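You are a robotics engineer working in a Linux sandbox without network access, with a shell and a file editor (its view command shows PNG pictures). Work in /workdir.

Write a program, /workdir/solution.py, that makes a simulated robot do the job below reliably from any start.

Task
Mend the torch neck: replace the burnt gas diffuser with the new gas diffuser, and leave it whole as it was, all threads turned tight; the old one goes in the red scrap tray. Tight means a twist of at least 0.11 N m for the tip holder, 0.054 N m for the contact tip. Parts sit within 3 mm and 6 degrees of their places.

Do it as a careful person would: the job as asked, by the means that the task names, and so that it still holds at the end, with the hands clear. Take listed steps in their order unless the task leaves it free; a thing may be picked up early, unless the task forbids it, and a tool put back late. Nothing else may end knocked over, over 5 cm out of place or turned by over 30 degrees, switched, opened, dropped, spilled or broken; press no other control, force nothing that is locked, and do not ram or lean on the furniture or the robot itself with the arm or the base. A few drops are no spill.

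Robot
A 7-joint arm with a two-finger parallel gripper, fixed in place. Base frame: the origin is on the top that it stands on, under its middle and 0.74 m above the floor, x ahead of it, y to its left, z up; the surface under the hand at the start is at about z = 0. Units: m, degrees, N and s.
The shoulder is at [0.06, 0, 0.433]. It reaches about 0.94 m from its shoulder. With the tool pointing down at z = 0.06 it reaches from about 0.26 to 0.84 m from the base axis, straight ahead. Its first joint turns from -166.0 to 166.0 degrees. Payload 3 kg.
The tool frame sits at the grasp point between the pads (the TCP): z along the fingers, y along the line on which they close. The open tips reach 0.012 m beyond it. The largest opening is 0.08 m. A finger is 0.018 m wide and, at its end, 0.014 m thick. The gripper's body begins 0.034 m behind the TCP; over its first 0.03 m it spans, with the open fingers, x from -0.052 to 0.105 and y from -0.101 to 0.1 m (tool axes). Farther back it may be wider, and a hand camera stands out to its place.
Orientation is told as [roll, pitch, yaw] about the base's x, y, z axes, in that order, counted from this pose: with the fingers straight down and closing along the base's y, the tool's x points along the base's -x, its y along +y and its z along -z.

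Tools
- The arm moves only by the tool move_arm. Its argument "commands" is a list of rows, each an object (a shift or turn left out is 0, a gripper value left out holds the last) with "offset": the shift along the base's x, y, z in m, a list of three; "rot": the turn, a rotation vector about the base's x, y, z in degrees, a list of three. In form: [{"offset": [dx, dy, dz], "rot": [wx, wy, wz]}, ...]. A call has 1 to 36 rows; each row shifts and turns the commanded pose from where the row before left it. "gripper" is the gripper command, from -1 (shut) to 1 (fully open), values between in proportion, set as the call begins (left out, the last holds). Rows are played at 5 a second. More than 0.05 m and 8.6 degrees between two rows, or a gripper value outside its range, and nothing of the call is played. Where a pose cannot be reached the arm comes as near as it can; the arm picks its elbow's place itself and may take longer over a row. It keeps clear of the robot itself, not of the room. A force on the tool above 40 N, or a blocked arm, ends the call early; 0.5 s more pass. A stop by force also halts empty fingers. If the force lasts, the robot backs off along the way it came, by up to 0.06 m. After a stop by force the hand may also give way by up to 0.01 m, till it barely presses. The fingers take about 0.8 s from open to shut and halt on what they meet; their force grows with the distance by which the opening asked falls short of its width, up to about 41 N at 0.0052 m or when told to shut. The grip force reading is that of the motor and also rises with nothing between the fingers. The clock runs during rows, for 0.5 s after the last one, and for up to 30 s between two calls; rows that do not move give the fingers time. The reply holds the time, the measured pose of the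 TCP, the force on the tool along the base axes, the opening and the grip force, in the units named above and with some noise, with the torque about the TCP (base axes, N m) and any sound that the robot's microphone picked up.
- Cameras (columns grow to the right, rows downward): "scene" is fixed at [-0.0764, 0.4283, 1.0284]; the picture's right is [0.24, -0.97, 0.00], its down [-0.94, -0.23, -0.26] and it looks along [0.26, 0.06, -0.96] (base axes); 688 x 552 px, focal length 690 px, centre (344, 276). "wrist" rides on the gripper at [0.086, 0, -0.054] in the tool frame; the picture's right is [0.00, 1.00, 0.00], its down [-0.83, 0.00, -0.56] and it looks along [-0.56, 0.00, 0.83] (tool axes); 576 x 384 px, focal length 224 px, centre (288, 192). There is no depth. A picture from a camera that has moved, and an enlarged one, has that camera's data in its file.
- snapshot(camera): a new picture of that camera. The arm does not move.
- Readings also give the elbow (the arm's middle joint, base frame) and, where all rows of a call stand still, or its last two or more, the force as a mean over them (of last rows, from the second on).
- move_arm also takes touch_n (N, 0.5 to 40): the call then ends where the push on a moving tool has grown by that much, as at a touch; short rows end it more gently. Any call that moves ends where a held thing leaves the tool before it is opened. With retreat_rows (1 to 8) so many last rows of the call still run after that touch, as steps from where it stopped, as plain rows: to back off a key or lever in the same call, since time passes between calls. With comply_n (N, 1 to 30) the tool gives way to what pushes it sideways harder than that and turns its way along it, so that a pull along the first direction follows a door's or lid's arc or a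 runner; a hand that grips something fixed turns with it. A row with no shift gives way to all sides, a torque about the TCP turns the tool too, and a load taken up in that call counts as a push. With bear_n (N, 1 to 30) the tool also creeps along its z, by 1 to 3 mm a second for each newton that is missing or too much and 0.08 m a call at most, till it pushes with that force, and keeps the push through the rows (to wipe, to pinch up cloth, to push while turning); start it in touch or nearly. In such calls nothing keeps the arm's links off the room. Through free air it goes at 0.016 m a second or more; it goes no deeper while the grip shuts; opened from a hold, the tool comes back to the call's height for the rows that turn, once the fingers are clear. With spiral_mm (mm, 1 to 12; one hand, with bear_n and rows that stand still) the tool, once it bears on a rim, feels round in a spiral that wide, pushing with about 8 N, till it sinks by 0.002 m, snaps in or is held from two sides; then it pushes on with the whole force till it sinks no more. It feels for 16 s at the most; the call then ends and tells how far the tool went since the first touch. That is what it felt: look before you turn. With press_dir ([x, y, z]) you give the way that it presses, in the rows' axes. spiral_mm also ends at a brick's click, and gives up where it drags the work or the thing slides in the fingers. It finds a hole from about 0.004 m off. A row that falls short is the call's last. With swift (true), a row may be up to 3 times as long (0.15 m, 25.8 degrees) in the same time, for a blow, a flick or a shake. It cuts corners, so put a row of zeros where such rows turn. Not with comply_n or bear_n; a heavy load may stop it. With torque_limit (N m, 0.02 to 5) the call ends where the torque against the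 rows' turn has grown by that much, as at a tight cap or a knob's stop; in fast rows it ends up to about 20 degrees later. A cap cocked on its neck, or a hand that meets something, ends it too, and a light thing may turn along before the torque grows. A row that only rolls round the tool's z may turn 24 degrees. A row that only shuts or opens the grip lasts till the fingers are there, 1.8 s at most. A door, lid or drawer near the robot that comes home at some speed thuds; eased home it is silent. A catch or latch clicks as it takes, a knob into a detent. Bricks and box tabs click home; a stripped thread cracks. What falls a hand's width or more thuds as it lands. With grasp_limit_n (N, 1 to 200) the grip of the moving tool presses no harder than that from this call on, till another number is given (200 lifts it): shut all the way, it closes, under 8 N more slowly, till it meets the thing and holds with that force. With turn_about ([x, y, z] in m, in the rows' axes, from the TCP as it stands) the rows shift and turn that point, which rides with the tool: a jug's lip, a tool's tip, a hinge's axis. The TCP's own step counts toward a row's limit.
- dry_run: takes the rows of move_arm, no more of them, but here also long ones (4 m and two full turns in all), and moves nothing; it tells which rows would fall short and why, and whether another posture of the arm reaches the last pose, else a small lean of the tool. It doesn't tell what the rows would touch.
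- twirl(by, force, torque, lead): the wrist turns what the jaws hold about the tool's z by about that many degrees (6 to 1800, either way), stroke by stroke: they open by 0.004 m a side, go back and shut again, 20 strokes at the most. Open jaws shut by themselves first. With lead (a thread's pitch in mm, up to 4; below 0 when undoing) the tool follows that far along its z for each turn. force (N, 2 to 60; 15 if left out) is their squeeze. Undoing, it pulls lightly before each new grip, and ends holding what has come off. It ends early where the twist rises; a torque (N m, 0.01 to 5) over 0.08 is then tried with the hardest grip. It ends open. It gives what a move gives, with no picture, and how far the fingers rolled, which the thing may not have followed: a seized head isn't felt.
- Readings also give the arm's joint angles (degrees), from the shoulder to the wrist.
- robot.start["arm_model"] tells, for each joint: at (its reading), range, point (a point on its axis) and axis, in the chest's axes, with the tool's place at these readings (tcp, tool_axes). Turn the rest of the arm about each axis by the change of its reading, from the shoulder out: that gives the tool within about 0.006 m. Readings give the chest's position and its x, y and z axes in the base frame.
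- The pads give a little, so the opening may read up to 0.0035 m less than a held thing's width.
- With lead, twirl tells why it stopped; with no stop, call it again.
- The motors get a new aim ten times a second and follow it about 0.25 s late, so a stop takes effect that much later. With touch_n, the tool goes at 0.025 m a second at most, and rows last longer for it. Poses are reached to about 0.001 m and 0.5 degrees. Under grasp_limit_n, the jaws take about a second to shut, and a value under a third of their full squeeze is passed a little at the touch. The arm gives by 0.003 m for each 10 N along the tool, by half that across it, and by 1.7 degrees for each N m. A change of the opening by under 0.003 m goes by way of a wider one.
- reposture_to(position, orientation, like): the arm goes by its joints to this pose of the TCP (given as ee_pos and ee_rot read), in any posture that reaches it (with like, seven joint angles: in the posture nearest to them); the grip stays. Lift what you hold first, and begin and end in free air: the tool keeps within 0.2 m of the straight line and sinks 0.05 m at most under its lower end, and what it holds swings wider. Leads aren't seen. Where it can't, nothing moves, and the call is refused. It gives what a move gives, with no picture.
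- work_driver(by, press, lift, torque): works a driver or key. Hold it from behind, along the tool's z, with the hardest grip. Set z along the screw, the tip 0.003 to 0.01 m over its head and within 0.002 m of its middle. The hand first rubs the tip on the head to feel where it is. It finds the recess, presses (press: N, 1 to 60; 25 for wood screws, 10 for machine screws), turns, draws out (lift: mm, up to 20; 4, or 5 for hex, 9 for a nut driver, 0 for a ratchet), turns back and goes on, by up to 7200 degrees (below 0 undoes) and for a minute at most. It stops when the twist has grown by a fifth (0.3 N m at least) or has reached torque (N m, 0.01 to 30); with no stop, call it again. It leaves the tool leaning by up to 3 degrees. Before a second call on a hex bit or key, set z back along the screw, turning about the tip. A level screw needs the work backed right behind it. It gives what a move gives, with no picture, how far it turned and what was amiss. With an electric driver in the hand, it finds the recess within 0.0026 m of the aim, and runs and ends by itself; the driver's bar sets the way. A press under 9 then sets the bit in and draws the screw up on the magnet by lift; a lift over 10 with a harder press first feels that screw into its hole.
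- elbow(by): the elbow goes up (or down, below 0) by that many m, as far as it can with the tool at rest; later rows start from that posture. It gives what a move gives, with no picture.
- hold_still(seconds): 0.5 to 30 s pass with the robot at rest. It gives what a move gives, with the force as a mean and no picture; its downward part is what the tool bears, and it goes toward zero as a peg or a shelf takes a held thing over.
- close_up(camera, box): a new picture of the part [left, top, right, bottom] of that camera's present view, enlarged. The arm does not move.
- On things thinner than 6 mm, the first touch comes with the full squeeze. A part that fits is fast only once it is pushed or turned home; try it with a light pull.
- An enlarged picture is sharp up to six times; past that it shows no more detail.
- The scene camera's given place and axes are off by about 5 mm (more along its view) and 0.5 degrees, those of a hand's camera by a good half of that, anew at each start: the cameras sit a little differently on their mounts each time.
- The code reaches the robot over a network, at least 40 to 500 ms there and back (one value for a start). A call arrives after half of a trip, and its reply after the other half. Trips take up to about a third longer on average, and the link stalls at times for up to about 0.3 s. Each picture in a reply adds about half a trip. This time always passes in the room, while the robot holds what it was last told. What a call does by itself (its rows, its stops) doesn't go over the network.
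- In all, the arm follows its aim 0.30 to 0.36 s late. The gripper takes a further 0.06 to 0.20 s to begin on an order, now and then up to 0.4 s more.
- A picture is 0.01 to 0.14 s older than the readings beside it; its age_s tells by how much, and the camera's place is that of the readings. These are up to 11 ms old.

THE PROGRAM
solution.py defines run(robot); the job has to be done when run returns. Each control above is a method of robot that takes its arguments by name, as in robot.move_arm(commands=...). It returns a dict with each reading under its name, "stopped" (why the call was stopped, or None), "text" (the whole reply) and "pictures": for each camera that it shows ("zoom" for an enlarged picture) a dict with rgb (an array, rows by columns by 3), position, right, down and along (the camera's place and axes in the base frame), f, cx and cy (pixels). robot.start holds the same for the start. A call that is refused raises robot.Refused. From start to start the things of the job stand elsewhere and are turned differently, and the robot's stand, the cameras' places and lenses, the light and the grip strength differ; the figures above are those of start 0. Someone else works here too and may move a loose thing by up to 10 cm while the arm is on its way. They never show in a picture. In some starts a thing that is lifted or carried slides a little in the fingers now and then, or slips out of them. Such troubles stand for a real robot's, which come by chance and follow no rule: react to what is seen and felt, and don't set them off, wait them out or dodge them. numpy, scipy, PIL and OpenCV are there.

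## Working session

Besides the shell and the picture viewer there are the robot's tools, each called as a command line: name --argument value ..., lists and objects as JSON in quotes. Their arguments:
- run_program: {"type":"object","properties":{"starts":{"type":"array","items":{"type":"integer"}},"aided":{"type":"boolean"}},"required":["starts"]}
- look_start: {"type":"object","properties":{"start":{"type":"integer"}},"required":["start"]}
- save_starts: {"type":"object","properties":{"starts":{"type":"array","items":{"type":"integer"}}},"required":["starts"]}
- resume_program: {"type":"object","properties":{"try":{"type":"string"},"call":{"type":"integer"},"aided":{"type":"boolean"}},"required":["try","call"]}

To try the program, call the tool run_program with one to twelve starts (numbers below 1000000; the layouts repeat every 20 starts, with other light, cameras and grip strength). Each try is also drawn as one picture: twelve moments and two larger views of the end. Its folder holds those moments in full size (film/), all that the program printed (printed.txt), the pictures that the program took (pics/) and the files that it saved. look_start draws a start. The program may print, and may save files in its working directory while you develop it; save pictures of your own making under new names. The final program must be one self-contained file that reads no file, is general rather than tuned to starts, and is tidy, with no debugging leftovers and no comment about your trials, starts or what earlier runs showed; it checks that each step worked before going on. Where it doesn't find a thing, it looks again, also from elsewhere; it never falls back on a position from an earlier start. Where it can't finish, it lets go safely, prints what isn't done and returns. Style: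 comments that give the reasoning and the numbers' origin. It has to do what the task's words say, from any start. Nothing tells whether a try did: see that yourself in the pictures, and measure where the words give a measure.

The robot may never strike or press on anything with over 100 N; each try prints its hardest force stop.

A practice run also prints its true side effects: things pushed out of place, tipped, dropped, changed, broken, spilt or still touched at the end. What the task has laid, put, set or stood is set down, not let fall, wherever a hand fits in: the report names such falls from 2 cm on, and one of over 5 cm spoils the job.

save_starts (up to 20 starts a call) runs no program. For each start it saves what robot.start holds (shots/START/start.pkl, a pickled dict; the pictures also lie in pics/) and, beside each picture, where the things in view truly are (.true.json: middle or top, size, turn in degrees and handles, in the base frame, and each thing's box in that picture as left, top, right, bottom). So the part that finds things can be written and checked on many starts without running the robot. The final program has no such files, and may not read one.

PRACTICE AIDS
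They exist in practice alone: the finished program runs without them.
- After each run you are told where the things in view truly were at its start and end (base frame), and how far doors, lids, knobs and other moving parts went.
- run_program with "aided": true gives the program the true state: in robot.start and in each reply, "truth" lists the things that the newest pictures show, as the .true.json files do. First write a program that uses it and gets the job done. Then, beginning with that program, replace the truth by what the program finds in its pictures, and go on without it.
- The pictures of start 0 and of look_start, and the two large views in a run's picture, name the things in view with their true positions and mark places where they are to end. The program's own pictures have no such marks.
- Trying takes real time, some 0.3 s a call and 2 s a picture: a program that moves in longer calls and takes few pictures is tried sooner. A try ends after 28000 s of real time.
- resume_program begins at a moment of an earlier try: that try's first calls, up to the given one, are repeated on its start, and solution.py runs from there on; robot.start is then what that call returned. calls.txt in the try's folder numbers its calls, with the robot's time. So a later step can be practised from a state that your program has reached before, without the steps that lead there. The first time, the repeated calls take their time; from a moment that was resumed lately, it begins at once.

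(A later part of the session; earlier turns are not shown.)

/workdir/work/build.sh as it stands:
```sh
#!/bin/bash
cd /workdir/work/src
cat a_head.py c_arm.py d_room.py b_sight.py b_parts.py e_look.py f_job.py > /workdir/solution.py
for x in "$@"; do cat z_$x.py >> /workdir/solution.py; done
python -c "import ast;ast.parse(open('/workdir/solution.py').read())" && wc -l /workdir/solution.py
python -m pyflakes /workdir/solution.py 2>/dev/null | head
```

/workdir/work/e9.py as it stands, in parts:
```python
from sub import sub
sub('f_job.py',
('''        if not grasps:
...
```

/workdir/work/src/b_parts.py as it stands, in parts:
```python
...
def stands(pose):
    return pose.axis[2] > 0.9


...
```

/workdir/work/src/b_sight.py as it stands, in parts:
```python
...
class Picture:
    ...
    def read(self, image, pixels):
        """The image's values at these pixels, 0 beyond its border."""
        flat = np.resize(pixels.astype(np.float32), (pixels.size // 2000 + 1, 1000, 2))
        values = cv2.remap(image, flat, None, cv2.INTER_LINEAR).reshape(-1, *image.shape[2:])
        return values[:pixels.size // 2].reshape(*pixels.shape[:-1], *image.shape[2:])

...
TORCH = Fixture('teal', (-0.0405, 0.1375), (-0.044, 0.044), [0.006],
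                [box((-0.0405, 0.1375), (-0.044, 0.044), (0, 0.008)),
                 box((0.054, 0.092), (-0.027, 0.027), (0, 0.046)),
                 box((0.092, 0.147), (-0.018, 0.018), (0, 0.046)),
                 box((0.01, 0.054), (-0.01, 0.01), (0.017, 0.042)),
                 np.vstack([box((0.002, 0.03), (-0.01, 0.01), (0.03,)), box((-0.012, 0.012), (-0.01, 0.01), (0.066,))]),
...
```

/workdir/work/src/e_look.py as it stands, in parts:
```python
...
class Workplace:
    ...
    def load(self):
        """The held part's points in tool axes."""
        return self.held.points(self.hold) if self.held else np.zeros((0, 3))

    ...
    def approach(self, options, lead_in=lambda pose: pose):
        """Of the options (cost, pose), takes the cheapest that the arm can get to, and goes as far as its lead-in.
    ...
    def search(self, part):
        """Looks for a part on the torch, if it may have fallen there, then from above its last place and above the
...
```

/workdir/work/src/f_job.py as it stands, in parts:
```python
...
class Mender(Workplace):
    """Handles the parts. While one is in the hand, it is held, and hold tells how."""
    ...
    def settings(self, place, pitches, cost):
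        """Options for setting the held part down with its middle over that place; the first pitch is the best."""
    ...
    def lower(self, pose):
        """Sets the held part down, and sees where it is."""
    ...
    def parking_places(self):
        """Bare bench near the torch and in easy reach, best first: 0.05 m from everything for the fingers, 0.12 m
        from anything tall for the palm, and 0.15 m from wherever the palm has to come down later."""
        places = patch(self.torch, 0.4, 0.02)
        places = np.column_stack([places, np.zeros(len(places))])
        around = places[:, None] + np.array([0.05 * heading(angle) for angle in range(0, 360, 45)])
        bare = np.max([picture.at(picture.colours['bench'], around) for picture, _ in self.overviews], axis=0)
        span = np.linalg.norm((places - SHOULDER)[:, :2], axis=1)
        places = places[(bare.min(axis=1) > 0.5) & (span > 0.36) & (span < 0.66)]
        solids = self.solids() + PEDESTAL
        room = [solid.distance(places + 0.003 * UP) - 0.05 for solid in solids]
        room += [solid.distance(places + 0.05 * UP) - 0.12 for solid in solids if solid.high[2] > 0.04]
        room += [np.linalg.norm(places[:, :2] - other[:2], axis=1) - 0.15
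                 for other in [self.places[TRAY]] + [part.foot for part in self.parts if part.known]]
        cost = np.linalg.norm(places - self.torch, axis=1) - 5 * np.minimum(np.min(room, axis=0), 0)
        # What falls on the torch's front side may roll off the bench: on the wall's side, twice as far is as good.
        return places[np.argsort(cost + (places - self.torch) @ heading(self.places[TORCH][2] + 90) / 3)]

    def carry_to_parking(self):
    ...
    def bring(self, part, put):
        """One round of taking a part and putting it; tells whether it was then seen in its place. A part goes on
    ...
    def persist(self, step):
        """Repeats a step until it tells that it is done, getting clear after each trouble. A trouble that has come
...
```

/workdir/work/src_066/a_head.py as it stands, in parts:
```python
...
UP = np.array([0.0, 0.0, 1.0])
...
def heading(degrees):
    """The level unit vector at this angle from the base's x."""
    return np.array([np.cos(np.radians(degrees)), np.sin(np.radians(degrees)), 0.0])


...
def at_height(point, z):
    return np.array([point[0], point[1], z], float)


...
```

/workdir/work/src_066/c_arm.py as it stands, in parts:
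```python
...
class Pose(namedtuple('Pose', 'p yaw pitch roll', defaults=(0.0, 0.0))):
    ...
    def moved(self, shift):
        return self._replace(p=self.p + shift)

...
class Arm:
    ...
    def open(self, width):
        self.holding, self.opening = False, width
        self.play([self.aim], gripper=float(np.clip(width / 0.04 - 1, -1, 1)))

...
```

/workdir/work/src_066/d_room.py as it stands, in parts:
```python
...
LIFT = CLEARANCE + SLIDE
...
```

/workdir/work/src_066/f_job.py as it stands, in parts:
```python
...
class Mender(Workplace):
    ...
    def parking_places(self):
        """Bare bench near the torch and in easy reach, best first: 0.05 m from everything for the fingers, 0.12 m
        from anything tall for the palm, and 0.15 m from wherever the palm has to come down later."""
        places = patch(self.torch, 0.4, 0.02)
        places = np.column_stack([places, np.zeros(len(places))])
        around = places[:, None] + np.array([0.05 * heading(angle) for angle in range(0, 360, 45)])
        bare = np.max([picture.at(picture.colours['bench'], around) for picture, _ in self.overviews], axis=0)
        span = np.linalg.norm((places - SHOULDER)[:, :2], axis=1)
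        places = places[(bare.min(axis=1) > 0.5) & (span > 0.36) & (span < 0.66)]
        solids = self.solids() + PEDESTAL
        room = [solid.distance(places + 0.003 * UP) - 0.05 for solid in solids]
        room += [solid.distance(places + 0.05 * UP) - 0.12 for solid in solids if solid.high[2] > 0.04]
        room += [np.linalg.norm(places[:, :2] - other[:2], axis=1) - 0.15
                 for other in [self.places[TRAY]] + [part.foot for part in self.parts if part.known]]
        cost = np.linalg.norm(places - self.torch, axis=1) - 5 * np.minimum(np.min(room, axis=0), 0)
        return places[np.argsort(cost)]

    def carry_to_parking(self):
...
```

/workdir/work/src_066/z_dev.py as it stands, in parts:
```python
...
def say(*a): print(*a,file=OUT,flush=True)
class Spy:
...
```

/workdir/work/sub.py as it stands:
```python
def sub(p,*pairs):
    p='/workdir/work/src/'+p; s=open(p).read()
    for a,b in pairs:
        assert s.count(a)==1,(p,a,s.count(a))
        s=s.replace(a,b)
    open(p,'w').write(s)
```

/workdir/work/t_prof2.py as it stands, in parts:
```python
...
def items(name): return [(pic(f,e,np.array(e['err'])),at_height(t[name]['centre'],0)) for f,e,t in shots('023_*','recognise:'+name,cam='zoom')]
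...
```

```bash
cd /workdir/work && python - <<'E'
from sub import sub
sub('f_job.py',('''        # What falls on the torch's front side may roll off the bench: on the wall's side, twice as far is as good.
        return places[np.argsort(cost + (places - self.torch) @ heading(self.places[TORCH][2] + 90) / 3)]
''','''        return places[np.argsort(cost)]
'''))
E
cd /workdir; grep -c "was blocked" runs/0[4-7]*/trace.txt | grep -v ":0"; grep -B6 -A3 "was blocked" runs/071_start13/trace.txt | sed -E 's/([SL][0-3]?[0-9] )+//g' | cut -c1-230 | head -90; grep camera runs/071_start13/trace.txt
```

```text
runs/051_start153/trace.txt:2
runs/071_start13/trace.txt:10
runs/071_start15/trace.txt:1
runs/071_start2/trace.txt:4
     grip [0.4956, 0.1429, 0.0133] [0.3, -0.1, 89.4]
[76 t=103.0 pic29] park:nozzle
     hold 0.62 slide 0.1 swing -2
    ! 80 move_arm {'touch_n': 3} 115.8 [0.4491, 0.116, 0.0156] [0.4, -0.1, -170.5] F [0.5, 0.3, -3.0] Tz 0.02 w 0.0257 stopped in row 25: the force on the tool changed by as much as was ask  []
     seen nozzle True [0.4587 0.1166 0.0133] [-0.9873 -0.1591  0.    ] err [-1.1 -0.1 -0.7] L75 tw38 b143 ([0.412, 0.109, 0.014], 90)
[84 t=119.0 pic32] take_from_bench:nozzle
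    ! 87 move_arm {} 125.7 [0.376, 0.1014, 0.0562] [0.2, 28.1, -170.4] F [-0.6, 0.9, -0.6] Tz 0.01 w 0.0388 stopped in row 8: the arm was blocked; the commanded pose is now the m  []
   TROUBLE in take_from_bench stopped in row 8: the arm was blocked; the commanded pose is now the measured one []
[90 t=128.7 pic32] take_from_bench:nozzle
[91 t=130.6 pic32] straighten
     elbow [-16.2, 21.0, 27.2, 156.8, -160.0, 25.4, -22.8]
    ! 93 dry_run {} None None None F None Tz 0 w None   ['would fall short: row 14 (row 14: joint 5, 6 at its end (1 is at the shoulder); short by 0.034 m and 0.0 degrees; another posture of the arm reaches the last pose)']
     elbow [-3.0, -39.8, 18.7, 152.2, 12.8, 66.7, -8.9]
    ! 99 move_arm {} 149.8 [0.3784, 0.0994, 0.0774] [-0.9, -24.8, 10.8] F [-0.4, 0.3, -0.3] Tz -0.01 w 0.0388 stopped in row 14: the arm was blocked (forearm on something outside);  []
   TROUBLE in take_from_bench stopped in row 14: the arm was blocked (forearm on something outside); the commanded pose is now the measured one []
[102 t=152.9 pic32] take_from_bench:nozzle
[103 t=154.9 pic32] straighten
     elbow [-54.6, 30.9, 55.2, 156.8, -138.8, 27.2, 118.4]
--
     hold 0.71 slide -1.0 swing -0
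    ! 478 move_arm {'touch_n': 3} 772.6 [0.4747, 0.102, 0.0153] [0.0, 26.6, 16.3] F [-1.2, -0.7, 0.7] Tz 0.0 w 0.0263 stopped in row 24: the force on the tool changed by as much as was ask  []
     seen nozzle True [0.4768 0.1026 0.0133] [-0.9581 -0.2865  0.    ] err [-0.7 -0.3 -0.7] L78 tw48 b192 ([0.431, 0.089, 0.014], 90)
[482 t=775.8 pic140] take_from_bench:nozzle
    ! 484 dry_run {} None None None F None Tz 0 w None   ['would fall short: row 24, 25, 27, 28 (row 24: joint 5 at its end (1 is at the shoulder); short by 0.004 m and 7.0 degrees; no clear posture reaches the last pose from here
    ! 485 dry_run {} None None None F None Tz 0 w None   ['would fall short: row 27, 28, 29 (row 27: joint 5 at its end (1 is at the shoulder); short by 0.025 m and 0.0 degrees; no clear posture reaches the last pose from here; it
    ! 487 move_arm {} 786.3 [0.3907, 0.0842, 0.0762] [1.0, 29.9, -162.5] F [0.0, -0.4, -0.4] Tz 0.0 w 0.0381 stopped in row 28: the arm was blocked (forearm on something outside);  []
   TROUBLE in take_from_bench stopped in row 28: the arm was blocked (forearm on something outside); the commanded pose is now the measured one []
[490 t=789.2 pic140] take_from_bench:nozzle
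[491 t=791.4 pic140] straighten
     elbow [-42.7, 23.7, 44.1, 155.1, -164.1, 22.1, -38.8]
     elbow [-5.0, -39.7, 16.6, 152.5, 11.6, 66.4, -8.1]
    ! 498 move_arm {} 809.2 [0.3924, 0.0795, 0.4227] [-0.3, -1.0, 11.7] F [0.5, 0.4, 0.0] Tz -0.02 w 0.0381 stopped in row 5: the arm was blocked (forearm on something outside);   []
   TROUBLE in take_from_bench stopped in row 5: the arm was blocked (forearm on something outside); the commanded pose is now the measured one []
[499 t=810.1 pic140] take_from_bench:nozzle
     elbow [23.0, -38.2, -8.9, 155.3, -6.6, 61.8, 7.4]
     seen nozzle True [0.477  0.1023 0.0133] [-0.9566 -0.2915  0.    ] err [-0.4 -0.8 -0.7] L83 tw22 b253 ([0.431, 0.089, 0.014], 90)
--
[575 t=933.9 pic162] take_from_bench:nozzle
     seen nozzle False [0.538  0.1705 0.0133] [-0.5863 -0.8101  0.    ] err None L43 ([0.51, 0.132, 0.016], 97)
   TROUBLE in take_from_bench the nozzle is not where it was []
[583 t=951.5 pic164] search:nozzle
     seen nozzle True [0.538 0.171 0.027] [-0.5793 -0.8027 -0.1417] err [-0.1  0.1  4.2] L46 tw40 b114 tw31 b117 L40 L69 tw32 b134 tw32 b140 ([0.51, 0.132, 0.016], 97)
[590 t=955.0 pic169] take_from_bench:nozzle
    ! 593 move_arm {} 969.1 [0.4754, 0.115, 0.0916] [2.0, 38.3, -159.4] F [-1.3, 0.6, 0.6] Tz 0.01 w 0.038 stopped in row 21: the arm was blocked (forearm on something outside);  []
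   TROUBLE in take_from_bench stopped in row 21: the arm was blocked (forearm on something outside); the commanded pose is now the measured one []
[596 t=972.2 pic169] take_from_bench:nozzle
[597 t=974.6 pic169] straighten
     elbow [-55.3, 34.1, 54.6, 152.2, -163.5, 29.8, -51.4]
     camera [-3.7025 -1.7733  1.4993] [0.5501 0.2092 0.2168] ['red', 'tan', 'teal', 'white'] [0.55, 0.21, 0.133]
```

View /workdir/runs/071_start13/film.png

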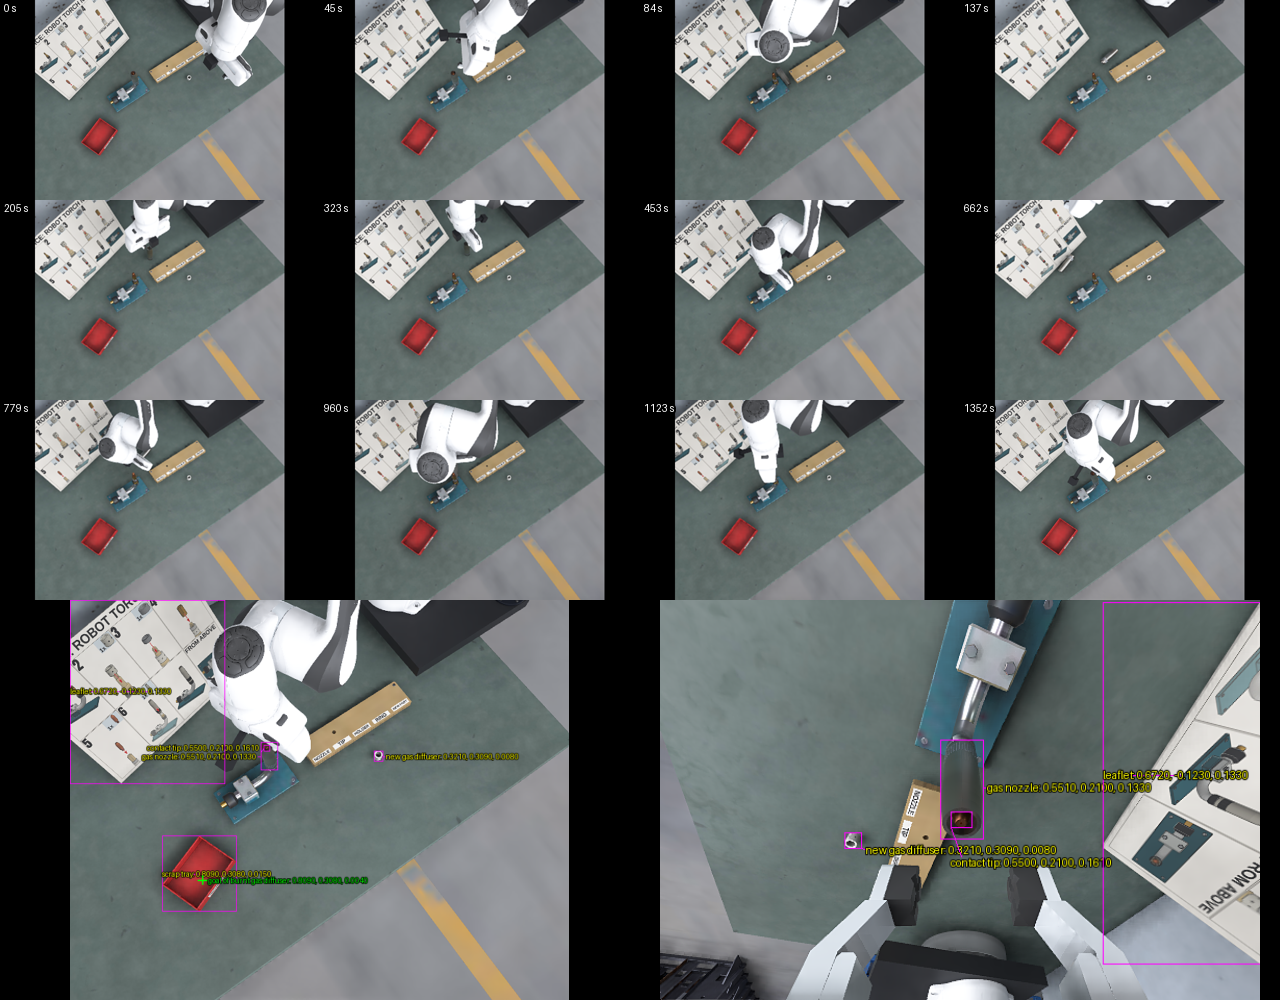

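```bash
cd /workdir; grep -h "^    !.*was blocked" runs/051_start153/trace.txt runs/071_start15/trace.txt runs/071_start2/trace.txt | cut -c1-230; grep -c FORCED runs/051_start153/trace.txt; python - <<'E'
import re,glob,ast,pickle,numpy as np
from scipy.spatial.transform import Rotation as R
S=pickle.load(open(sorted(glob.glob('/workdir/shots/13/start.pkl'))[0],'rb')); M=S['arm_model']
print({k:(v if k!='joints' else None) for k,v in M.items()} if isinstance(M,dict) else M[:1])
J=M['joints']
def pts(q):
    P=[np.array(j['point'],float) for j in J]; A=[np.array(j['axis'],float) for j in J]
    for i,j in enumerate(J):
        r=R.from_rotvec(A[i]*np.radians(q[i]-j['at']))
        for k in range(i+1,7): P[k]=P[i]+r.apply(P[k]-P[i]); A[k]=r.apply(A[k])
    return [p+[0,0,.433] for p in P],A
for run in ['051_start153','071_start13','071_start15','071_start2']:
    JL=open(f'/workdir/runs/{run}/joints.txt').read().split('\n')
    for l in open(f'/workdir/runs/{run}/trace.txt'):
        if l.startswith('    !') and 'was blocked' in l:
            p=re.search(r'\} [\d.]+ (\[.*?\])',l).group(1)
            q=[ast.literal_eval('['+x.split('[')[3]) for x in JL if x.startswith(p)][0]
            P,A=pts(q); print(run,p,q,'elbow',P[3].round(2),'wrist',P[5].round(2),l.split('blocked')[1][:30])
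E
```

```text
    ! 150 move_arm {} 258.1 [0.4179, 0.1007, 0.0965] [-0.2, -39.2, 129.9] F [0.2, -0.4, 0.2] Tz -0.02 w 0.0101 stopped in row 20: the arm was blocked (forearm on something outside);  []
    ! 391 move_arm {'touch_n': 5} 647.7 [0.3275, 0.5367, 0.0561] [0.0, -15.3, 40.6] F [0.2, -0.4, 0.0] Tz -0.02 w 0.0388 stopped in row 4: the arm was blocked (forearm on something outside);   []
    ! 168 move_arm {'touch_n': 5} 271.2 [0.6084, 0.0976, 0.0407] [0.0, -10.3, -1.0] F [0.0, 0.1, 0.6] Tz 0.0 w 0.046 stopped in row 8: the arm was blocked (forearm on something outside);   []
    ! 179 move_arm {'touch_n': 5} 286.9 [0.6266, 0.1113, 0.0465] [0.1, -20.1, -20.4] F [-0.6, 0.3, 0.2] Tz -0.04 w 0.0559 stopped in row 5: the arm was blocked (forearm on something outside);   []
    ! 234 move_arm {'touch_n': 5} 377.9 [0.5831, 0.2965, 0.0304] [0.2, -15.1, 40.0] F [-0.2, -1.4, 0.1] Tz -0.01 w 0.0431 stopped in row 10: the arm was blocked (hand on something outside); th  []
    ! 369 move_arm {'touch_n': 3} 624.5 [0.5537, 0.2999, 0.0145] [0.1, 0.3, -140.7] F [-0.3, -0.7, -1.1] Tz 0.01 w 0.0261 stopped in row 27: the arm was blocked (hand on something outside); th  []
0
{'at': [53.08, -3.47, 2.15, 130.87, 0.16, 52.61, 55.15], 'range': [[-164.0, 164.0], [-99.0, 99.0], [-164.0, 164.0], [6.0, 174.0], [-164.0, 164.0], [-33.0, 179.0], [-209.0, 119.0]], 'point': [[0.06, 0.0, 0.0], [0.06, 0.0, 0.0], [0.0485, -0.0153, 0.3155], [0.0955, 0.0524, 0.3204], [0.2983, 0.3439, 0.1527], [0.2983, 0.3439, 0.1527], [0.3487, 0.4161, 0.0457]], 'axis': [[0.0, 0.0, 1.0], [-0.7995, 0.6007, 0.0], [-0.0363, -0.0484, 0.9982], [-0.8214, 0.5703, -0.0023], [0.4542, 0.6517, -0.6074], [-0.8204, 0.5718, 0.0], [-0.0001, -0.0001, -1.0]], 'slides': [False, False, False, False, False, False, False], 'tcp': [0.3486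, 0.416, -0.0543], 'tool_axes': [[-1.0, 0.0004, 0.0001], [0.0004, 1.0, -0.0001], [-0.0001, -0.0001, -1.0]]}Traceback (most recent call last):
  File "<stdin>", line 5, in <module>
KeyError: 'joints'
```

```bash
cd /workdir; cat > work/t_block.py <<'E'
import re,glob,ast,pickle,numpy as np
from scipy.spatial.transform import Rotation as R
S=pickle.load(open('/workdir/shots/13/start.pkl','rb')); M=S['arm_model']
def pts(q):
    P=[np.array(j,float) for j in M['point']]; A=[np.array(j,float) for j in M['axis']]
    for i in range(7):
        r=R.from_rotvec(A[i]*np.radians(q[i]-M['at'][i]))
        for k in range(i+1,7): P[k]=P[i]+r.apply(P[k]-P[i]); A[k]=r.apply(A[k])
    return [p+[0,0,.433] for p in P],A
for run in ['051_start153','071_start13','071_start15','071_start2']:
    JL=open(f'/workdir/runs/{run}/joints.txt').read().split('\n')
    for l in open(f'/workdir/runs/{run}/trace.txt'):
        if l.startswith('    !') and 'was blocked' in l:
            p=re.search(r'\} [\d.]+ (\[.*?\])',l).group(1)
            q=[ast.literal_eval('['+x.split('[')[3]) for x in JL if x.startswith(p)][0]
            P,A=pts(q); print(run,p,q,'elbow',P[3].round(2),'wrist',P[5].round(2),'hinge',A[5].round(2),l.split('blocked')[1][:10])
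E
python work/t_block.py; grep -B12 -A8 "was blocked" runs/051_start153/trace.txt | sed -E 's/([SL][0-3]?[0-9] )+//g' | cut -c1-200 | head -40;  grep -B5 -A2 "^    !.*was blocked" runs/071_start2/trace.txt | sed -E 's/([SL][0-3]?[0-9] )+//g' | cut -c1-200; python - <<'E'
import json
for r in ('071_start2','071_start15','071_start13'):
    L=json.load(open(f'/workdir/runs/{r}/log.json')); print(r,[l['places'].get('white') for l in L[10::60]],[t for t in L[-1]['truth'] if t['name']=='leaflet'][0])
E
```

```text
051_start153 [0.4179, 0.1007, 0.0965] [-52.4, 45.1, 46.6, 142.2, -9.0, 34.9, -127.8] elbow [ 0.27 -0.17  0.62] wrist [ 0.42 -0.01  0.29] hinge [0.08 0.86 0.5 ]  (forearm 
071_start13 [0.376, 0.1014, 0.0562] [-46.9, 46.3, 42.3, 153.9, -156.2, 40.6, -53.1] elbow [ 0.29 -0.16  0.61] wrist [0.34 0.02 0.26] hinge [-0.6  -0.71 -0.37] ; the comm
071_start13 [0.3784, 0.0994, 0.0774] [-53.1, 44.6, 47.4, 154.9, -147.7, 37.1, 117.0] elbow [ 0.27 -0.17  0.62] wrist [0.34 0.02 0.28] hinge [-0.71 -0.6  -0.37]  (forearm 
071_start13 [0.3907, 0.0842, 0.0762] [-54.3, 44.1, 45.0, 153.4, -161.0, 34.1, -60.5] elbow [ 0.26 -0.18  0.62] wrist [ 0.35 -0.01  0.28] hinge [-0.58 -0.7  -0.43]  (forearm 
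071_start13 [0.3924, 0.0795, 0.4227] [74.2, -62.1, -51.0, 151.7, -44.9, 80.9, 40.8] elbow [ 0.05 -0.26  0.63] wrist [0.34 0.01 0.63] hinge [-0.79  0.61 -0.02]  (forearm 
071_start13 [0.4754, 0.115, 0.0916] [-48.7, 46.8, 47.0, 143.4, -163.4, 33.5, -58.5] elbow [ 0.28 -0.16  0.61] wrist [0.41 0.02 0.28] hinge [-0.45 -0.73 -0.51]  (forearm 
071_start15 [0.3275, 0.5367, 0.0561] [89.8, 51.7, -18.7, 113.6, 51.3, 6.5, -11.7] elbow [0.09 0.3  0.57] wrist [0.21 0.46 0.23] hinge [-0.49  0.87  0.05]  (forearm 
071_start2 [0.6084, 0.0976, 0.0407] [26.5, 47.9, -9.2, 119.9, 45.9, 4.1, -23.6] elbow [0.32 0.12 0.58] wrist [0.49 0.13 0.23] hinge [0.41 0.91 0.07]  (forearm 
071_start2 [0.6266, 0.1113, 0.0465] [37.4, 52.3, -15.7, 117.6, 51.4, -3.5, -2.2] elbow [0.31 0.16 0.56] wrist [0.48 0.17 0.21] hinge [0.38 0.92 0.01]  (forearm 
071_start2 [0.5831, 0.2965, 0.0304] [20.5, 52.2, 5.0, 114.9, -21.4, -1.5, 4.6] elbow [0.34 0.11 0.56] wrist [0.48 0.2  0.21] hinge [-0.7   0.71 -0.02]  (hand on 
071_start2 [0.5537, 0.2999, 0.0145] [-8.0, 63.1, 36.0, 106.2, -66.4, 34.9, -147.3] elbow [0.38 0.   0.52] wrist [0.53 0.22 0.22] hinge [-0.95  0.31 -0.  ]  (hand on 
[106 t=189.8 pic21] search:tip holder
   MOVED tip holder [0.55, 0.21, 0.138] [0.479, 0.201, 0.009] 95 192.3
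     seen tip holder False [0.4615 0.147  0.1842]  err None 0.32 0.24 ([0.479, 0.201, 0.009], 95)
     seen tip holder True [0.4822 0.19   0.0086] [-0.1502  0.9887  0.    ] err [ 1.3  1.8 -0.4] L40 L42 L45 tw42 b68? L41 L41 L46 tw40 b70? L72 tw63 b149 ([0.479, 0.201, 0.009], 95)
[126 t=200.7 pic35] shove:tip holder
[133 t=226.8 pic35] search:tip holder
     seen tip holder True [0.4692 0.2554 0.0086] [-0.1399  0.9902  0.    ] err [ 0.4  0.3 -0.4] L67 tw58 b213 ([0.467, 0.268, 0.009], 95)
[137 t=230.4 pic37] take_from_bench:tip holder
     seen tip holder True [0.4688 0.2573 0.0086] [-0.1467  0.9892  0.    ] err [-0.1  2.1 -0.4] L73 tw59 b132 ([0.467, 0.268, 0.009], 95)
     grip [0.4641, 0.2981, 0.0164] [0.0, 50.1, 129.9]
     inhand tip holder [ 5.1 -1.1  4.8] tilt 95 w 0.0101 252.4
[148 t=252.4 pic39] park:tip holder
    ! 150 move_arm {} 258.1 [0.4179, 0.1007, 0.0965] [-0.2, -39.2, 129.9] F [0.2, -0.4, 0.2] Tz -0.02 w 0.0101 stopped in row 20: the arm was blocked (forearm on something outside);  []
   TROUBLE in park stopped in row 20: the arm was blocked (forearm on something outside); the commanded pose is now the measured one []
[152 t=260.1 pic39] park:tip holder
     elbow [-26.6, 23.9, 29.3, 143.7, 28.3, 43.8, -152.2]
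     hold 0.62 slide 8.7 swing 5
   TROUBLE in check_hold the tip holder has slid in the fingers []
   TROUBLE in park the tip holder has slid in the fingers []
   SLID tip holder [ 2.5 -0.1 -3.4] tilt 6 w 0.0101 267.4
[158 t=267.4 pic40] park:tip holder
     hold 0.68 slide 1.9 swing 6
   TROUBLE in park it slipped out of the fingers []
[153 t=249.0 pic60] search:nozzle
     seen nozzle True [0.6816 0.1116 0.0133] [-0.9774 -0.2115  0.    ] err [ 0.2 -0.6 -0.7] L51 tw50 b251 L41 L78 tw44 b243 ([0.634, 0.102, 0.014], 90)
[160 t=252.1 pic65] take_from_bench:nozzle
     seen nozzle True [0.6808 0.1102 0.0133] [-0.9791 -0.2035  0.    ] err [-0.7 -1.7 -0.7] L73 tw43 b142 ([0.634, 0.102, 0.014], 90)
    ! 168 move_arm {'touch_n': 5} 271.2 [0.6084, 0.0976, 0.0407] [0.0, -10.3, -1.0] F [0.0, 0.1, 0.6] Tz 0.0 w 0.046 stopped in row 8: the arm was blocked (forearm on something outside);   []
   TROUBLE in take_from_bench the fingers met something beside the nozzle []
[171 t=274.6 pic67] take_from_bench:nozzle
     seen nozzle True [0.6814 0.1108 0.0133] [-0.9779 -0.2089  0.    ] err [-0.  -1.3 -0.7] L70 tw22 b147 ([0.634, 0.102, 0.014], 90)
    ! 179 move_arm {'touch_n': 5} 286.9 [0.6266, 0.1113, 0.0465] [0.1, -20.1, -20.4] F [-0.6, 0.3, 0.2] Tz -0.04 w 0.0559 stopped in row 5: the arm was blocked (forearm on something outside);   []
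   TROUBLE in take_from_bench the fingers met something beside the nozzle []
[182 t=290.2 pic69] take_from_bench:nozzle
--
   TROUBLE in take_from_bench the nozzle is not where it was []
[217 t=350.9 pic78] search:nozzle
     seen nozzle True [0.6177 0.3241 0.0133] [-0.6786 -0.7345  0.    ] err [-2.2 -1.6 -0.7] L75 tw47 b239 ([0.587, 0.29, 0.014], 90)
[226 t=355.9 pic84] take_from_bench:nozzle
     seen nozzle True [0.6191 0.3248 0.0133] [-0.6753 -0.7375  0.    ] err [-0.7 -1.  -0.7] L68 tw36 b132 ([0.587, 0.29, 0.014], 90)
    ! 234 move_arm {'touch_n': 5} 377.9 [0.5831, 0.2965, 0.0304] [0.2, -15.1, 40.0] F [-0.2, -1.4, 0.1] Tz -0.01 w 0.0431 stopped in row 10: the arm was blocked (hand on something outside); th  []
   TROUBLE in take_from_bench the fingers met something beside the nozzle []
[237 t=381.4 pic86] take_from_bench:nozzle
--
[354 t=590.1 pic117] take_from_bench:nozzle
     seen nozzle True [0.733  0.0701 0.0133] [0.944  0.3299 0.    ] err [-0.2 -0.9 -0.7] L78 tw51 b182 ([0.779, 0.087, 0.014], 90)
     grip [0.797, 0.0937, 0.0145] [0.1, 0.1, 19.4]
[365 t=610.2 pic119] park:nozzle
     hold 0.74 slide -2.9 swing 1
    ! 369 move_arm {'touch_n': 3} 624.5 [0.5537, 0.2999, 0.0145] [0.1, 0.3, -140.7] F [-0.3, -0.7, -1.1] Tz 0.01 w 0.0261 stopped in row 27: the arm was blocked (hand on something outside); th  []
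     seen nozzle True [0.6057 0.3415 0.0133] [-0.7775 -0.6288  0.    ] err [-1.  -1.   0.3] L80 tw44 b209 ([0.569, 0.312, 0.013], 90)
[373 t=627.4 pic122] take_from_bench:nozzle
071_start2 [[0.5599705575327723, 0.3881474459237474, 360.8717900171914], [0.5610686892327442, 0.3853815218020199, 361.86320836476165], [0.5577372244624711, 0.39154141278271215, 0.2893573622695307], [0.5612866896159727, 0.3921334430351004, 361.28276427742577]] {'name': 'leaflet', 'centre': [0.558, 0.486, 0.133], 'size': [0.42, 0.193, 0.265], 'yaw': 1.0, 'tilt': 0, 'foot_top_z': [0.0, 0.265]}
071_start15 [[0.4662645031873622, 0.6878385217043828, 269.7544019348437], [0.46720723128115665, 0.6910140014114196, 269.03600437945704], [0.4665582704575688, 0.6911085475539556, 269.10276133483984]] {'name': 'leaflet', 'centre': [0.561, 0.689, 0.133], 'size': [0.42, 0.193, 0.265], 'yaw': -91.0, 'tilt': 0, 'foot_top_z': [0.0, 0.265]}
071_start13 [[0.6383826065146924, 0.021550016696564176, 195.43879883483984], [0.640024340137711, 0.02220409792301816, 195.45537353125], [0.6457822607312872, 0.010268066761783483, 195.53995436672267], [0.6492655666997398, -0.030423703972533682, 193.53191541070703]] {'name': 'leaflet', 'centre': [0.672, -0.123, 0.133], 'size': [0.42, 0.193, 0.265], 'yaw': -166.0, 'tilt': 0, 'foot_top_z': [0.0, 0.265]}
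```

```bash
cd /workdir; cat > work/t_wall2.py <<'E'
import re,glob,ast,pickle,numpy as np
from scipy.spatial.transform import Rotation as R
from collections import defaultdict
S=pickle.load(open('/workdir/shots/13/start.pkl','rb')); M=S['arm_model']
def pts(q):
    P=[np.array(j,float) for j in M['point']]; A=[np.array(j,float) for j in M['axis']]
    for i in range(3):
        r=R.from_rotvec(A[i]*np.radians(q[i]-M['at'][i]))
        for k in range(i+1,4): P[k]=P[i]+r.apply(P[k]-P[i]); A[k]=r.apply(A[k])
    return P[3]+[0,0,.433]
num=r'(-?[\d.]+(?:e-?\d+)?)'; D=defaultdict(list)
for d in sorted(glob.glob('/workdir/runs/0[45]*_start*')):
    try: t=open(d+'/trace.txt').read(); JL=open(d+'/joints.txt').read().strip().split('\n')
    except OSError: continue
    m=re.search(r'camera \[.*?\] \[\s*'+num+r'\s+'+num+r'\s+'+num,t)
    if not m or 'FORCED' in t: continue
    T=np.array(m.groups(),float); n=np.array([-np.sin(np.radians(T[2])),np.cos(np.radians(T[2]))])
    if (np.array([.06,0])-T[:2])@n+.465>.45: continue
    E=np.array([pts(ast.literal_eval('['+x.split('[')[3])) for x in JL]); g=(E[:,:2]-T[:2])@n+.465; i=g.argmin()
    D[int(d.split('start')[1])%20].append(f"{d.split('/')[-1]} {g[i]:.2f} at {i}/{len(g)} {JL[i][:55]}")
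for k in sorted(D): print(k,*D[k],sep='\n   ')
E
python work/t_wall2.py
```

```text
13
   046_start53 0.22 at 66/245 [0.5496, 0.2122, 0.2089] [0.2, 0.0, -150.0] [-26.3, 28.
   048_start113 0.22 at 73/208 [0.55, 0.2089, 0.2072] [0.1, 0.0, -150.3] [-27.0, 29.1,
   049_start133 0.22 at 64/201 [0.5488, 0.2096, 0.2075] [0.1, -0.2, -149.9] [-27.2, 29
   051_start153 0.08 at 90/320 [0.4179, 0.1007, 0.0965] [-0.2, -39.2, 129.9] [-52.4, 4
   052_start153 0.20 at 2/205 [0.3727, 0.1453, 0.4399] [0.0, -0.1, 21.3] [25.1, -37.4
   057_start213 0.22 at 68/210 [0.5495, 0.2106, 0.2065] [-0.1, 0.1, -149.5] [-27.1, 29
18
   048_start118 0.17 at 0/202 [0.2803, 0.2777, 0.4388] [0.0, 0.0, 0.0] [49.0, -35.3, 
   050_start138 0.20 at 154/254 [0.359, 0.3588, 0.0517] [0.2, 40.0, -129.2] [-21.7, 67.
   051_start158 0.20 at 38/204 [0.5493, 0.2094, 0.1537] [-0.1, -0.1, -149.5] [-25.8, 3
   052_start138 0.19 at 31/213 [0.5501, 0.2101, 0.1524] [-0.4, 0.1, -150.1] [-27.5, 40
```

```bash
cd /workdir/work && diff -r src_066 src | grep -v "^Only" | grep "^[<>]" | cut -c1-150 | tail -45; cat > src/z_beside.py <<'E'


def beside(J,other,rng):
    part,arm=J.held,J.arm
    O=[]
    for a in range(0,360,30):
        place=at_height(other.foot+(other.radius+part.radius+rng.uniform(.002,.012))*heading(a),0)
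        O+=J.settings(place,[0],rng.uniform(0,10))
    J.lower(J.approach(O,lambda p:p.moved(LIFT*UP)))
    return True
def run(robot):
    spy=Spy(robot); J=Mender(spy); rng=np.random.default_rng(); out='all recovered'
    try:
        J.persist(J.survey); J.persist(partial(J.search,J.new))
        J.persist(partial(J.bring,J.new,J.park))
        for k in range(2):
            J.persist(partial(J.bring,J.nozzle,partial(beside,J,J.new,rng)))
            J.new.known=False; say('   PUT')
            J.persist(lambda: J.bring(J.new,J.park) and stands(J.new))
    except Failure as f: out=f"LOST {f}"
    print(out)
E
./build.sh dev beside
```

```text
>                     sum(np.linalg.norm(middle - place) < 0.015 for place in part.missed_at) > 1])
<             for lying in (False, True):
<                 seen = part.fit_resting(picture, place, 0.012 + lying * part.height / 10, self.floor, lying)
<                 if lying and not part.short and gap(part.points(seen), solids) < 0.01:
<                     # It may lean on what is beside it. That freedom alone gains up to 0.04.
<                     leaning = part.fit_leaning(picture, seen, self.floor)
<                     seen = best_of([seen, leaning._replace(score=leaning.score - 0.04)])
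>             fits = [part.fit_resting(picture, place, 0.012 + lying * part.height / 10, self.floor, lying)
>                     for lying in (False, True)]
>             if not part.short and gap(part.points(fits[1]), solids) < 0.01:
>                 # It may lean on what is beside it. That freedom alone gains up to 0.04.
>                 leaning = part.fit_leaning(picture, fits[1], self.floor)
>                 fits.append(leaning._replace(score=leaning.score - 0.04))
>             for seen in fits:
<         """The likeliest places in a wide picture, on the bench and what lies flat on it: three each for the part
<         standing and lying, within 0.2 m of the middle, on the rack and beyond, so that clutter crowds nothing out."""
>         """The likeliest places in a wide picture, on the bench and the slabs. So that clutter crowds nothing out, there
>         are three each for the part standing and lying: within 0.2 m of the middle, beyond, on rack and on clamp."""
<         near, racked = np.linalg.norm(places - middle[:2], axis=1) < 0.2, self.covers(RACK, places)
<         for lying, some in product((False, True), (near & ~racked, racked, ~near & ~racked)):
>         racked, clamped = self.covers(BOARD, places), self.covers(CLAMP, places)
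>         near, low = np.linalg.norm(places - middle[:2], axis=1) < 0.2, ~racked & ~clamped
>         for lying, some in product((False, True), (near & low, racked, ~near & low, clamped)):
<         part.known = False
>         else:
>             part.known = False
>             part.missed_at.append(part.middle(part))
<                 self.searched[part] += 1
<                 if self.searched[part] > MOST_OVERVIEWS:
>                 part.searches += 1
>                 if part.searches > MOST_OVERVIEWS:
<         self.searched[part] = 0
>         part.searches, part.missed_at = 0, []
<         return 0.0015 + np.array([floor] + [height for height in FLOORS.values() if floor < height < highest - 0.001])
>         return 0.0015 + np.array([floor] + [slab.high[2] for slab in SLABS if floor < slab.high[2] < highest - 0.001])
<         if not grasps:
>         # Or a tall part stands in the palm's way: that one is taken instead, to be parked elsewhere.
>         in_the_way = [other for other in (self.nozzle, self.holder) if other is not part and self.on_bench(other)
>                       and np.linalg.norm(other.middle(other) - part.foot) < 0.1]
>         if grasps:
>             self.take_from_bench(part, grasps)
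>         elif in_the_way:
>             self.take_from_bench(in_the_way[0], self.all_grasps(in_the_way[0]))
>         else:
<         self.take_from_bench(part, grasps)
1919 /workdir/solution.py
```

run_program --starts '[1,2,3,9]' --aided true

```text
start 1: the program ran to its end; ended at 260 s after 210 calls; force stops 0; side effects: none; picture: runs/072_start1/film.png
truly, at the start (base frame, m): new gas diffuser middle [0.34, 0.217, 0.008], turned -54.0 degrees; contact tip middle [0.24, 0.5, 0.161], turned -90.0 degrees; gas nozzle middle [0.24, 0.5, 0.133], turned -90.0 degrees; red scrap tray top [0.162, 0.722, 0.004], turned -75.0 degrees
truly, at the end (base frame, m): new gas diffuser middle [0.081, 0.501, 0.008], turned -53.0 degrees; tip holder middle [0.24, 0.5, 0.138], turned -90.0 degrees; contact tip middle [0.24, 0.5, 0.161], turned -90.0 degrees; gas nozzle middle [0.354, 0.384, 0.049], turned -94.0 degrees; red scrap tray top [0.162, 0.722, 0.004], turned -75.0 degrees; scrap tray middle [0.162, 0.722, 0.015], turned -75.0 degrees
all recovered

start 2: the program ran to its end; ended at 245 s after 141 calls; force stops 0; side effects: none; picture: runs/072_start2/film.png
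truly, at the start (base frame, m): new gas diffuser middle [0.817, 0.187, 0.022], turned -7.0 degrees; gas nozzle middle [0.55, 0.19, 0.133], turned 0.0 degrees; red scrap tray top [0.38, 0.278, 0.004], turned 39.0 degrees
truly, at the end (base frame, m): new gas diffuser middle [0.527, 0.03, 0.008], turned -48.0 degrees; spatter ring middle [0.55, 0.19, 0.121], turned 0.0 degrees; tip holder middle [0.55, 0.19, 0.138], turned 0.0 degrees; contact tip middle [0.55, 0.19, 0.161], turned 0.0 degrees; gas nozzle middle [0.663, 0.107, 0.049], turned 0.0 degrees; burnt gas diffuser middle [0.55, 0.19, 0.108], turned 0.0 degrees; scrap tray middle [0.38, 0.278, 0.015], turned 39.0 degrees; leaflet middle [0.558, 0.486, 0.133], turned 1.0 degrees
all recovered

start 3: the program ran to its end; ended at 248 s after 144 calls; force stops 0; side effects: none; picture: runs/072_start3/film.png
truly, at the start (base frame, m): new gas diffuser middle [0.26, 0.357, 0.008], turned -111.0 degrees; contact tip middle [0.19, 0.45, 0.161], turned -90.0 degrees; gas nozzle middle [0.19, 0.45, 0.133], turned -90.0 degrees; red scrap tray top [0.249, 0.681, 0.004], turned -55.0 degrees
truly, at the end (base frame, m): new gas diffuser middle [0.03, 0.45, 0.008], turned 147.0 degrees; spatter ring middle [0.19, 0.45, 0.121], turned -90.0 degrees; tip holder middle [0.19, 0.45, 0.138], turned -90.0 degrees; contact tip middle [0.19, 0.45, 0.161], turned -90.0 degrees; gas nozzle middle [0.382, 0.452, 0.049], turned -90.0 degrees; burnt gas diffuser middle [0.19, 0.45, 0.108], turned -90.0 degrees; red scrap tray top [0.249, 0.681, 0.004], turned -55.0 degrees; scrap tray middle [0.249, 0.681, 0.015], turned -55.0 degrees
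Trying again: the new diffuser has slid in the fingers.
all recovered

start 9: the program ran to its end; ended at 276 s after 168 calls; force stops 0; side effects: none; picture: runs/072_start9/film.png
truly, at the start (base frame, m): new gas diffuser middle [0.103, -0.236, 0.008], turned -95.0 degrees; contact tip middle [0.5, -0.24, 0.161], turned 180.0 degrees; gas nozzle middle [0.5, -0.24, 0.133], turned 180.0 degrees; red scrap tray top [0.755, -0.219, 0.004], turned -170.0 degrees
truly, at the end (base frame, m): new gas diffuser middle [0.497, -0.081, 0.008], turned -179.0 degrees; spatter ring middle [0.5, -0.24, 0.121], turned 180.0 degrees; tip holder middle [0.5, -0.24, 0.138], turned 180.0 degrees; contact tip middle [0.5, -0.24, 0.161], turned 180.0 degrees; gas nozzle middle [0.347, -0.339, 0.049], turned 161.0 degrees; burnt gas diffuser middle [0.5, -0.24, 0.108], turned 180.0 degrees; red scrap tray top [0.755, -0.219, 0.004], turned -170.0 degrees; scrap tray middle [0.755, -0.219, 0.015], turned -170.0 degrees; leaflet middle [0.607, -0.527, 0.133], turned 162.0 degrees
Trying again: it slipped out of the fingers.
all recovered
```

```bash
cd /workdir; for s in 1 2 3 9; do grep -E "PUT|^\[" runs/072_start$s/trace.txt | sed -E 's/^\[.*\] //' | tr '\n' ';' | cut -c1-700; echo; done; grep -B3 -A2 "has slid" runs/072_start3/trace.txt | cut -c1-200 | head -12; cd work; ./build.sh dev drops
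```

```text
find_torch;straighten;calibrate;search:new diffuser;take_from_bench:new diffuser;park:new diffuser;take_from_torch:nozzle;   PUT;search:new diffuser;take_from_bench:new diffuser;park:new diffuser;take_from_bench:nozzle;   PUT;search:new diffuser;take_from_bench:new diffuser;park:new diffuser;straighten:new diffuser;

find_torch;straighten;calibrate;search:new diffuser;take_from_bench:new diffuser;park:new diffuser;take_from_torch:nozzle;   PUT;search:new diffuser;take_from_bench:new diffuser;park:new diffuser;take_from_bench:nozzle;straighten;   PUT;search:new diffuser;take_from_bench:new diffuser;park:new diffuser;

find_torch;straighten;calibrate;search:new diffuser;take_from_bench:new diffuser;park:new diffuser;take_from_torch:nozzle;   PUT;search:new diffuser;take_from_bench:new diffuser;park:new diffuser;park:new diffuser;take_from_bench:nozzle;   PUT;search:new diffuser;take_from_bench:new diffuser;park:new diffuser;

find_torch;straighten;calibrate;search:new diffuser;take_from_bench:new diffuser;park:new diffuser;take_from_torch:nozzle;   PUT;search:new diffuser;take_from_bench:new diffuser;park:new diffuser;take_from_bench:nozzle;search:nozzle;take_from_bench:nozzle;   PUT;search:new diffuser;take_from_bench:new diffuser;park:new diffuser;

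[83 t=137.2 pic23] park:new diffuser
     elbow [98.1, 37.0, 6.2, 136.1, -108.2, 40.8, -11.8]
     hold 0.55 slide 6.0 swing 0
   TROUBLE in check_hold the new diffuser has slid in the fingers []
   TROUBLE in park the new diffuser has slid in the fingers []
   SLID new diffuser [ 4.7 -0.3 -3.8] tilt 0 w 0.0179 150.6
[90 t=150.6 pic24] park:new diffuser
1907 /workdir/solution.py
```

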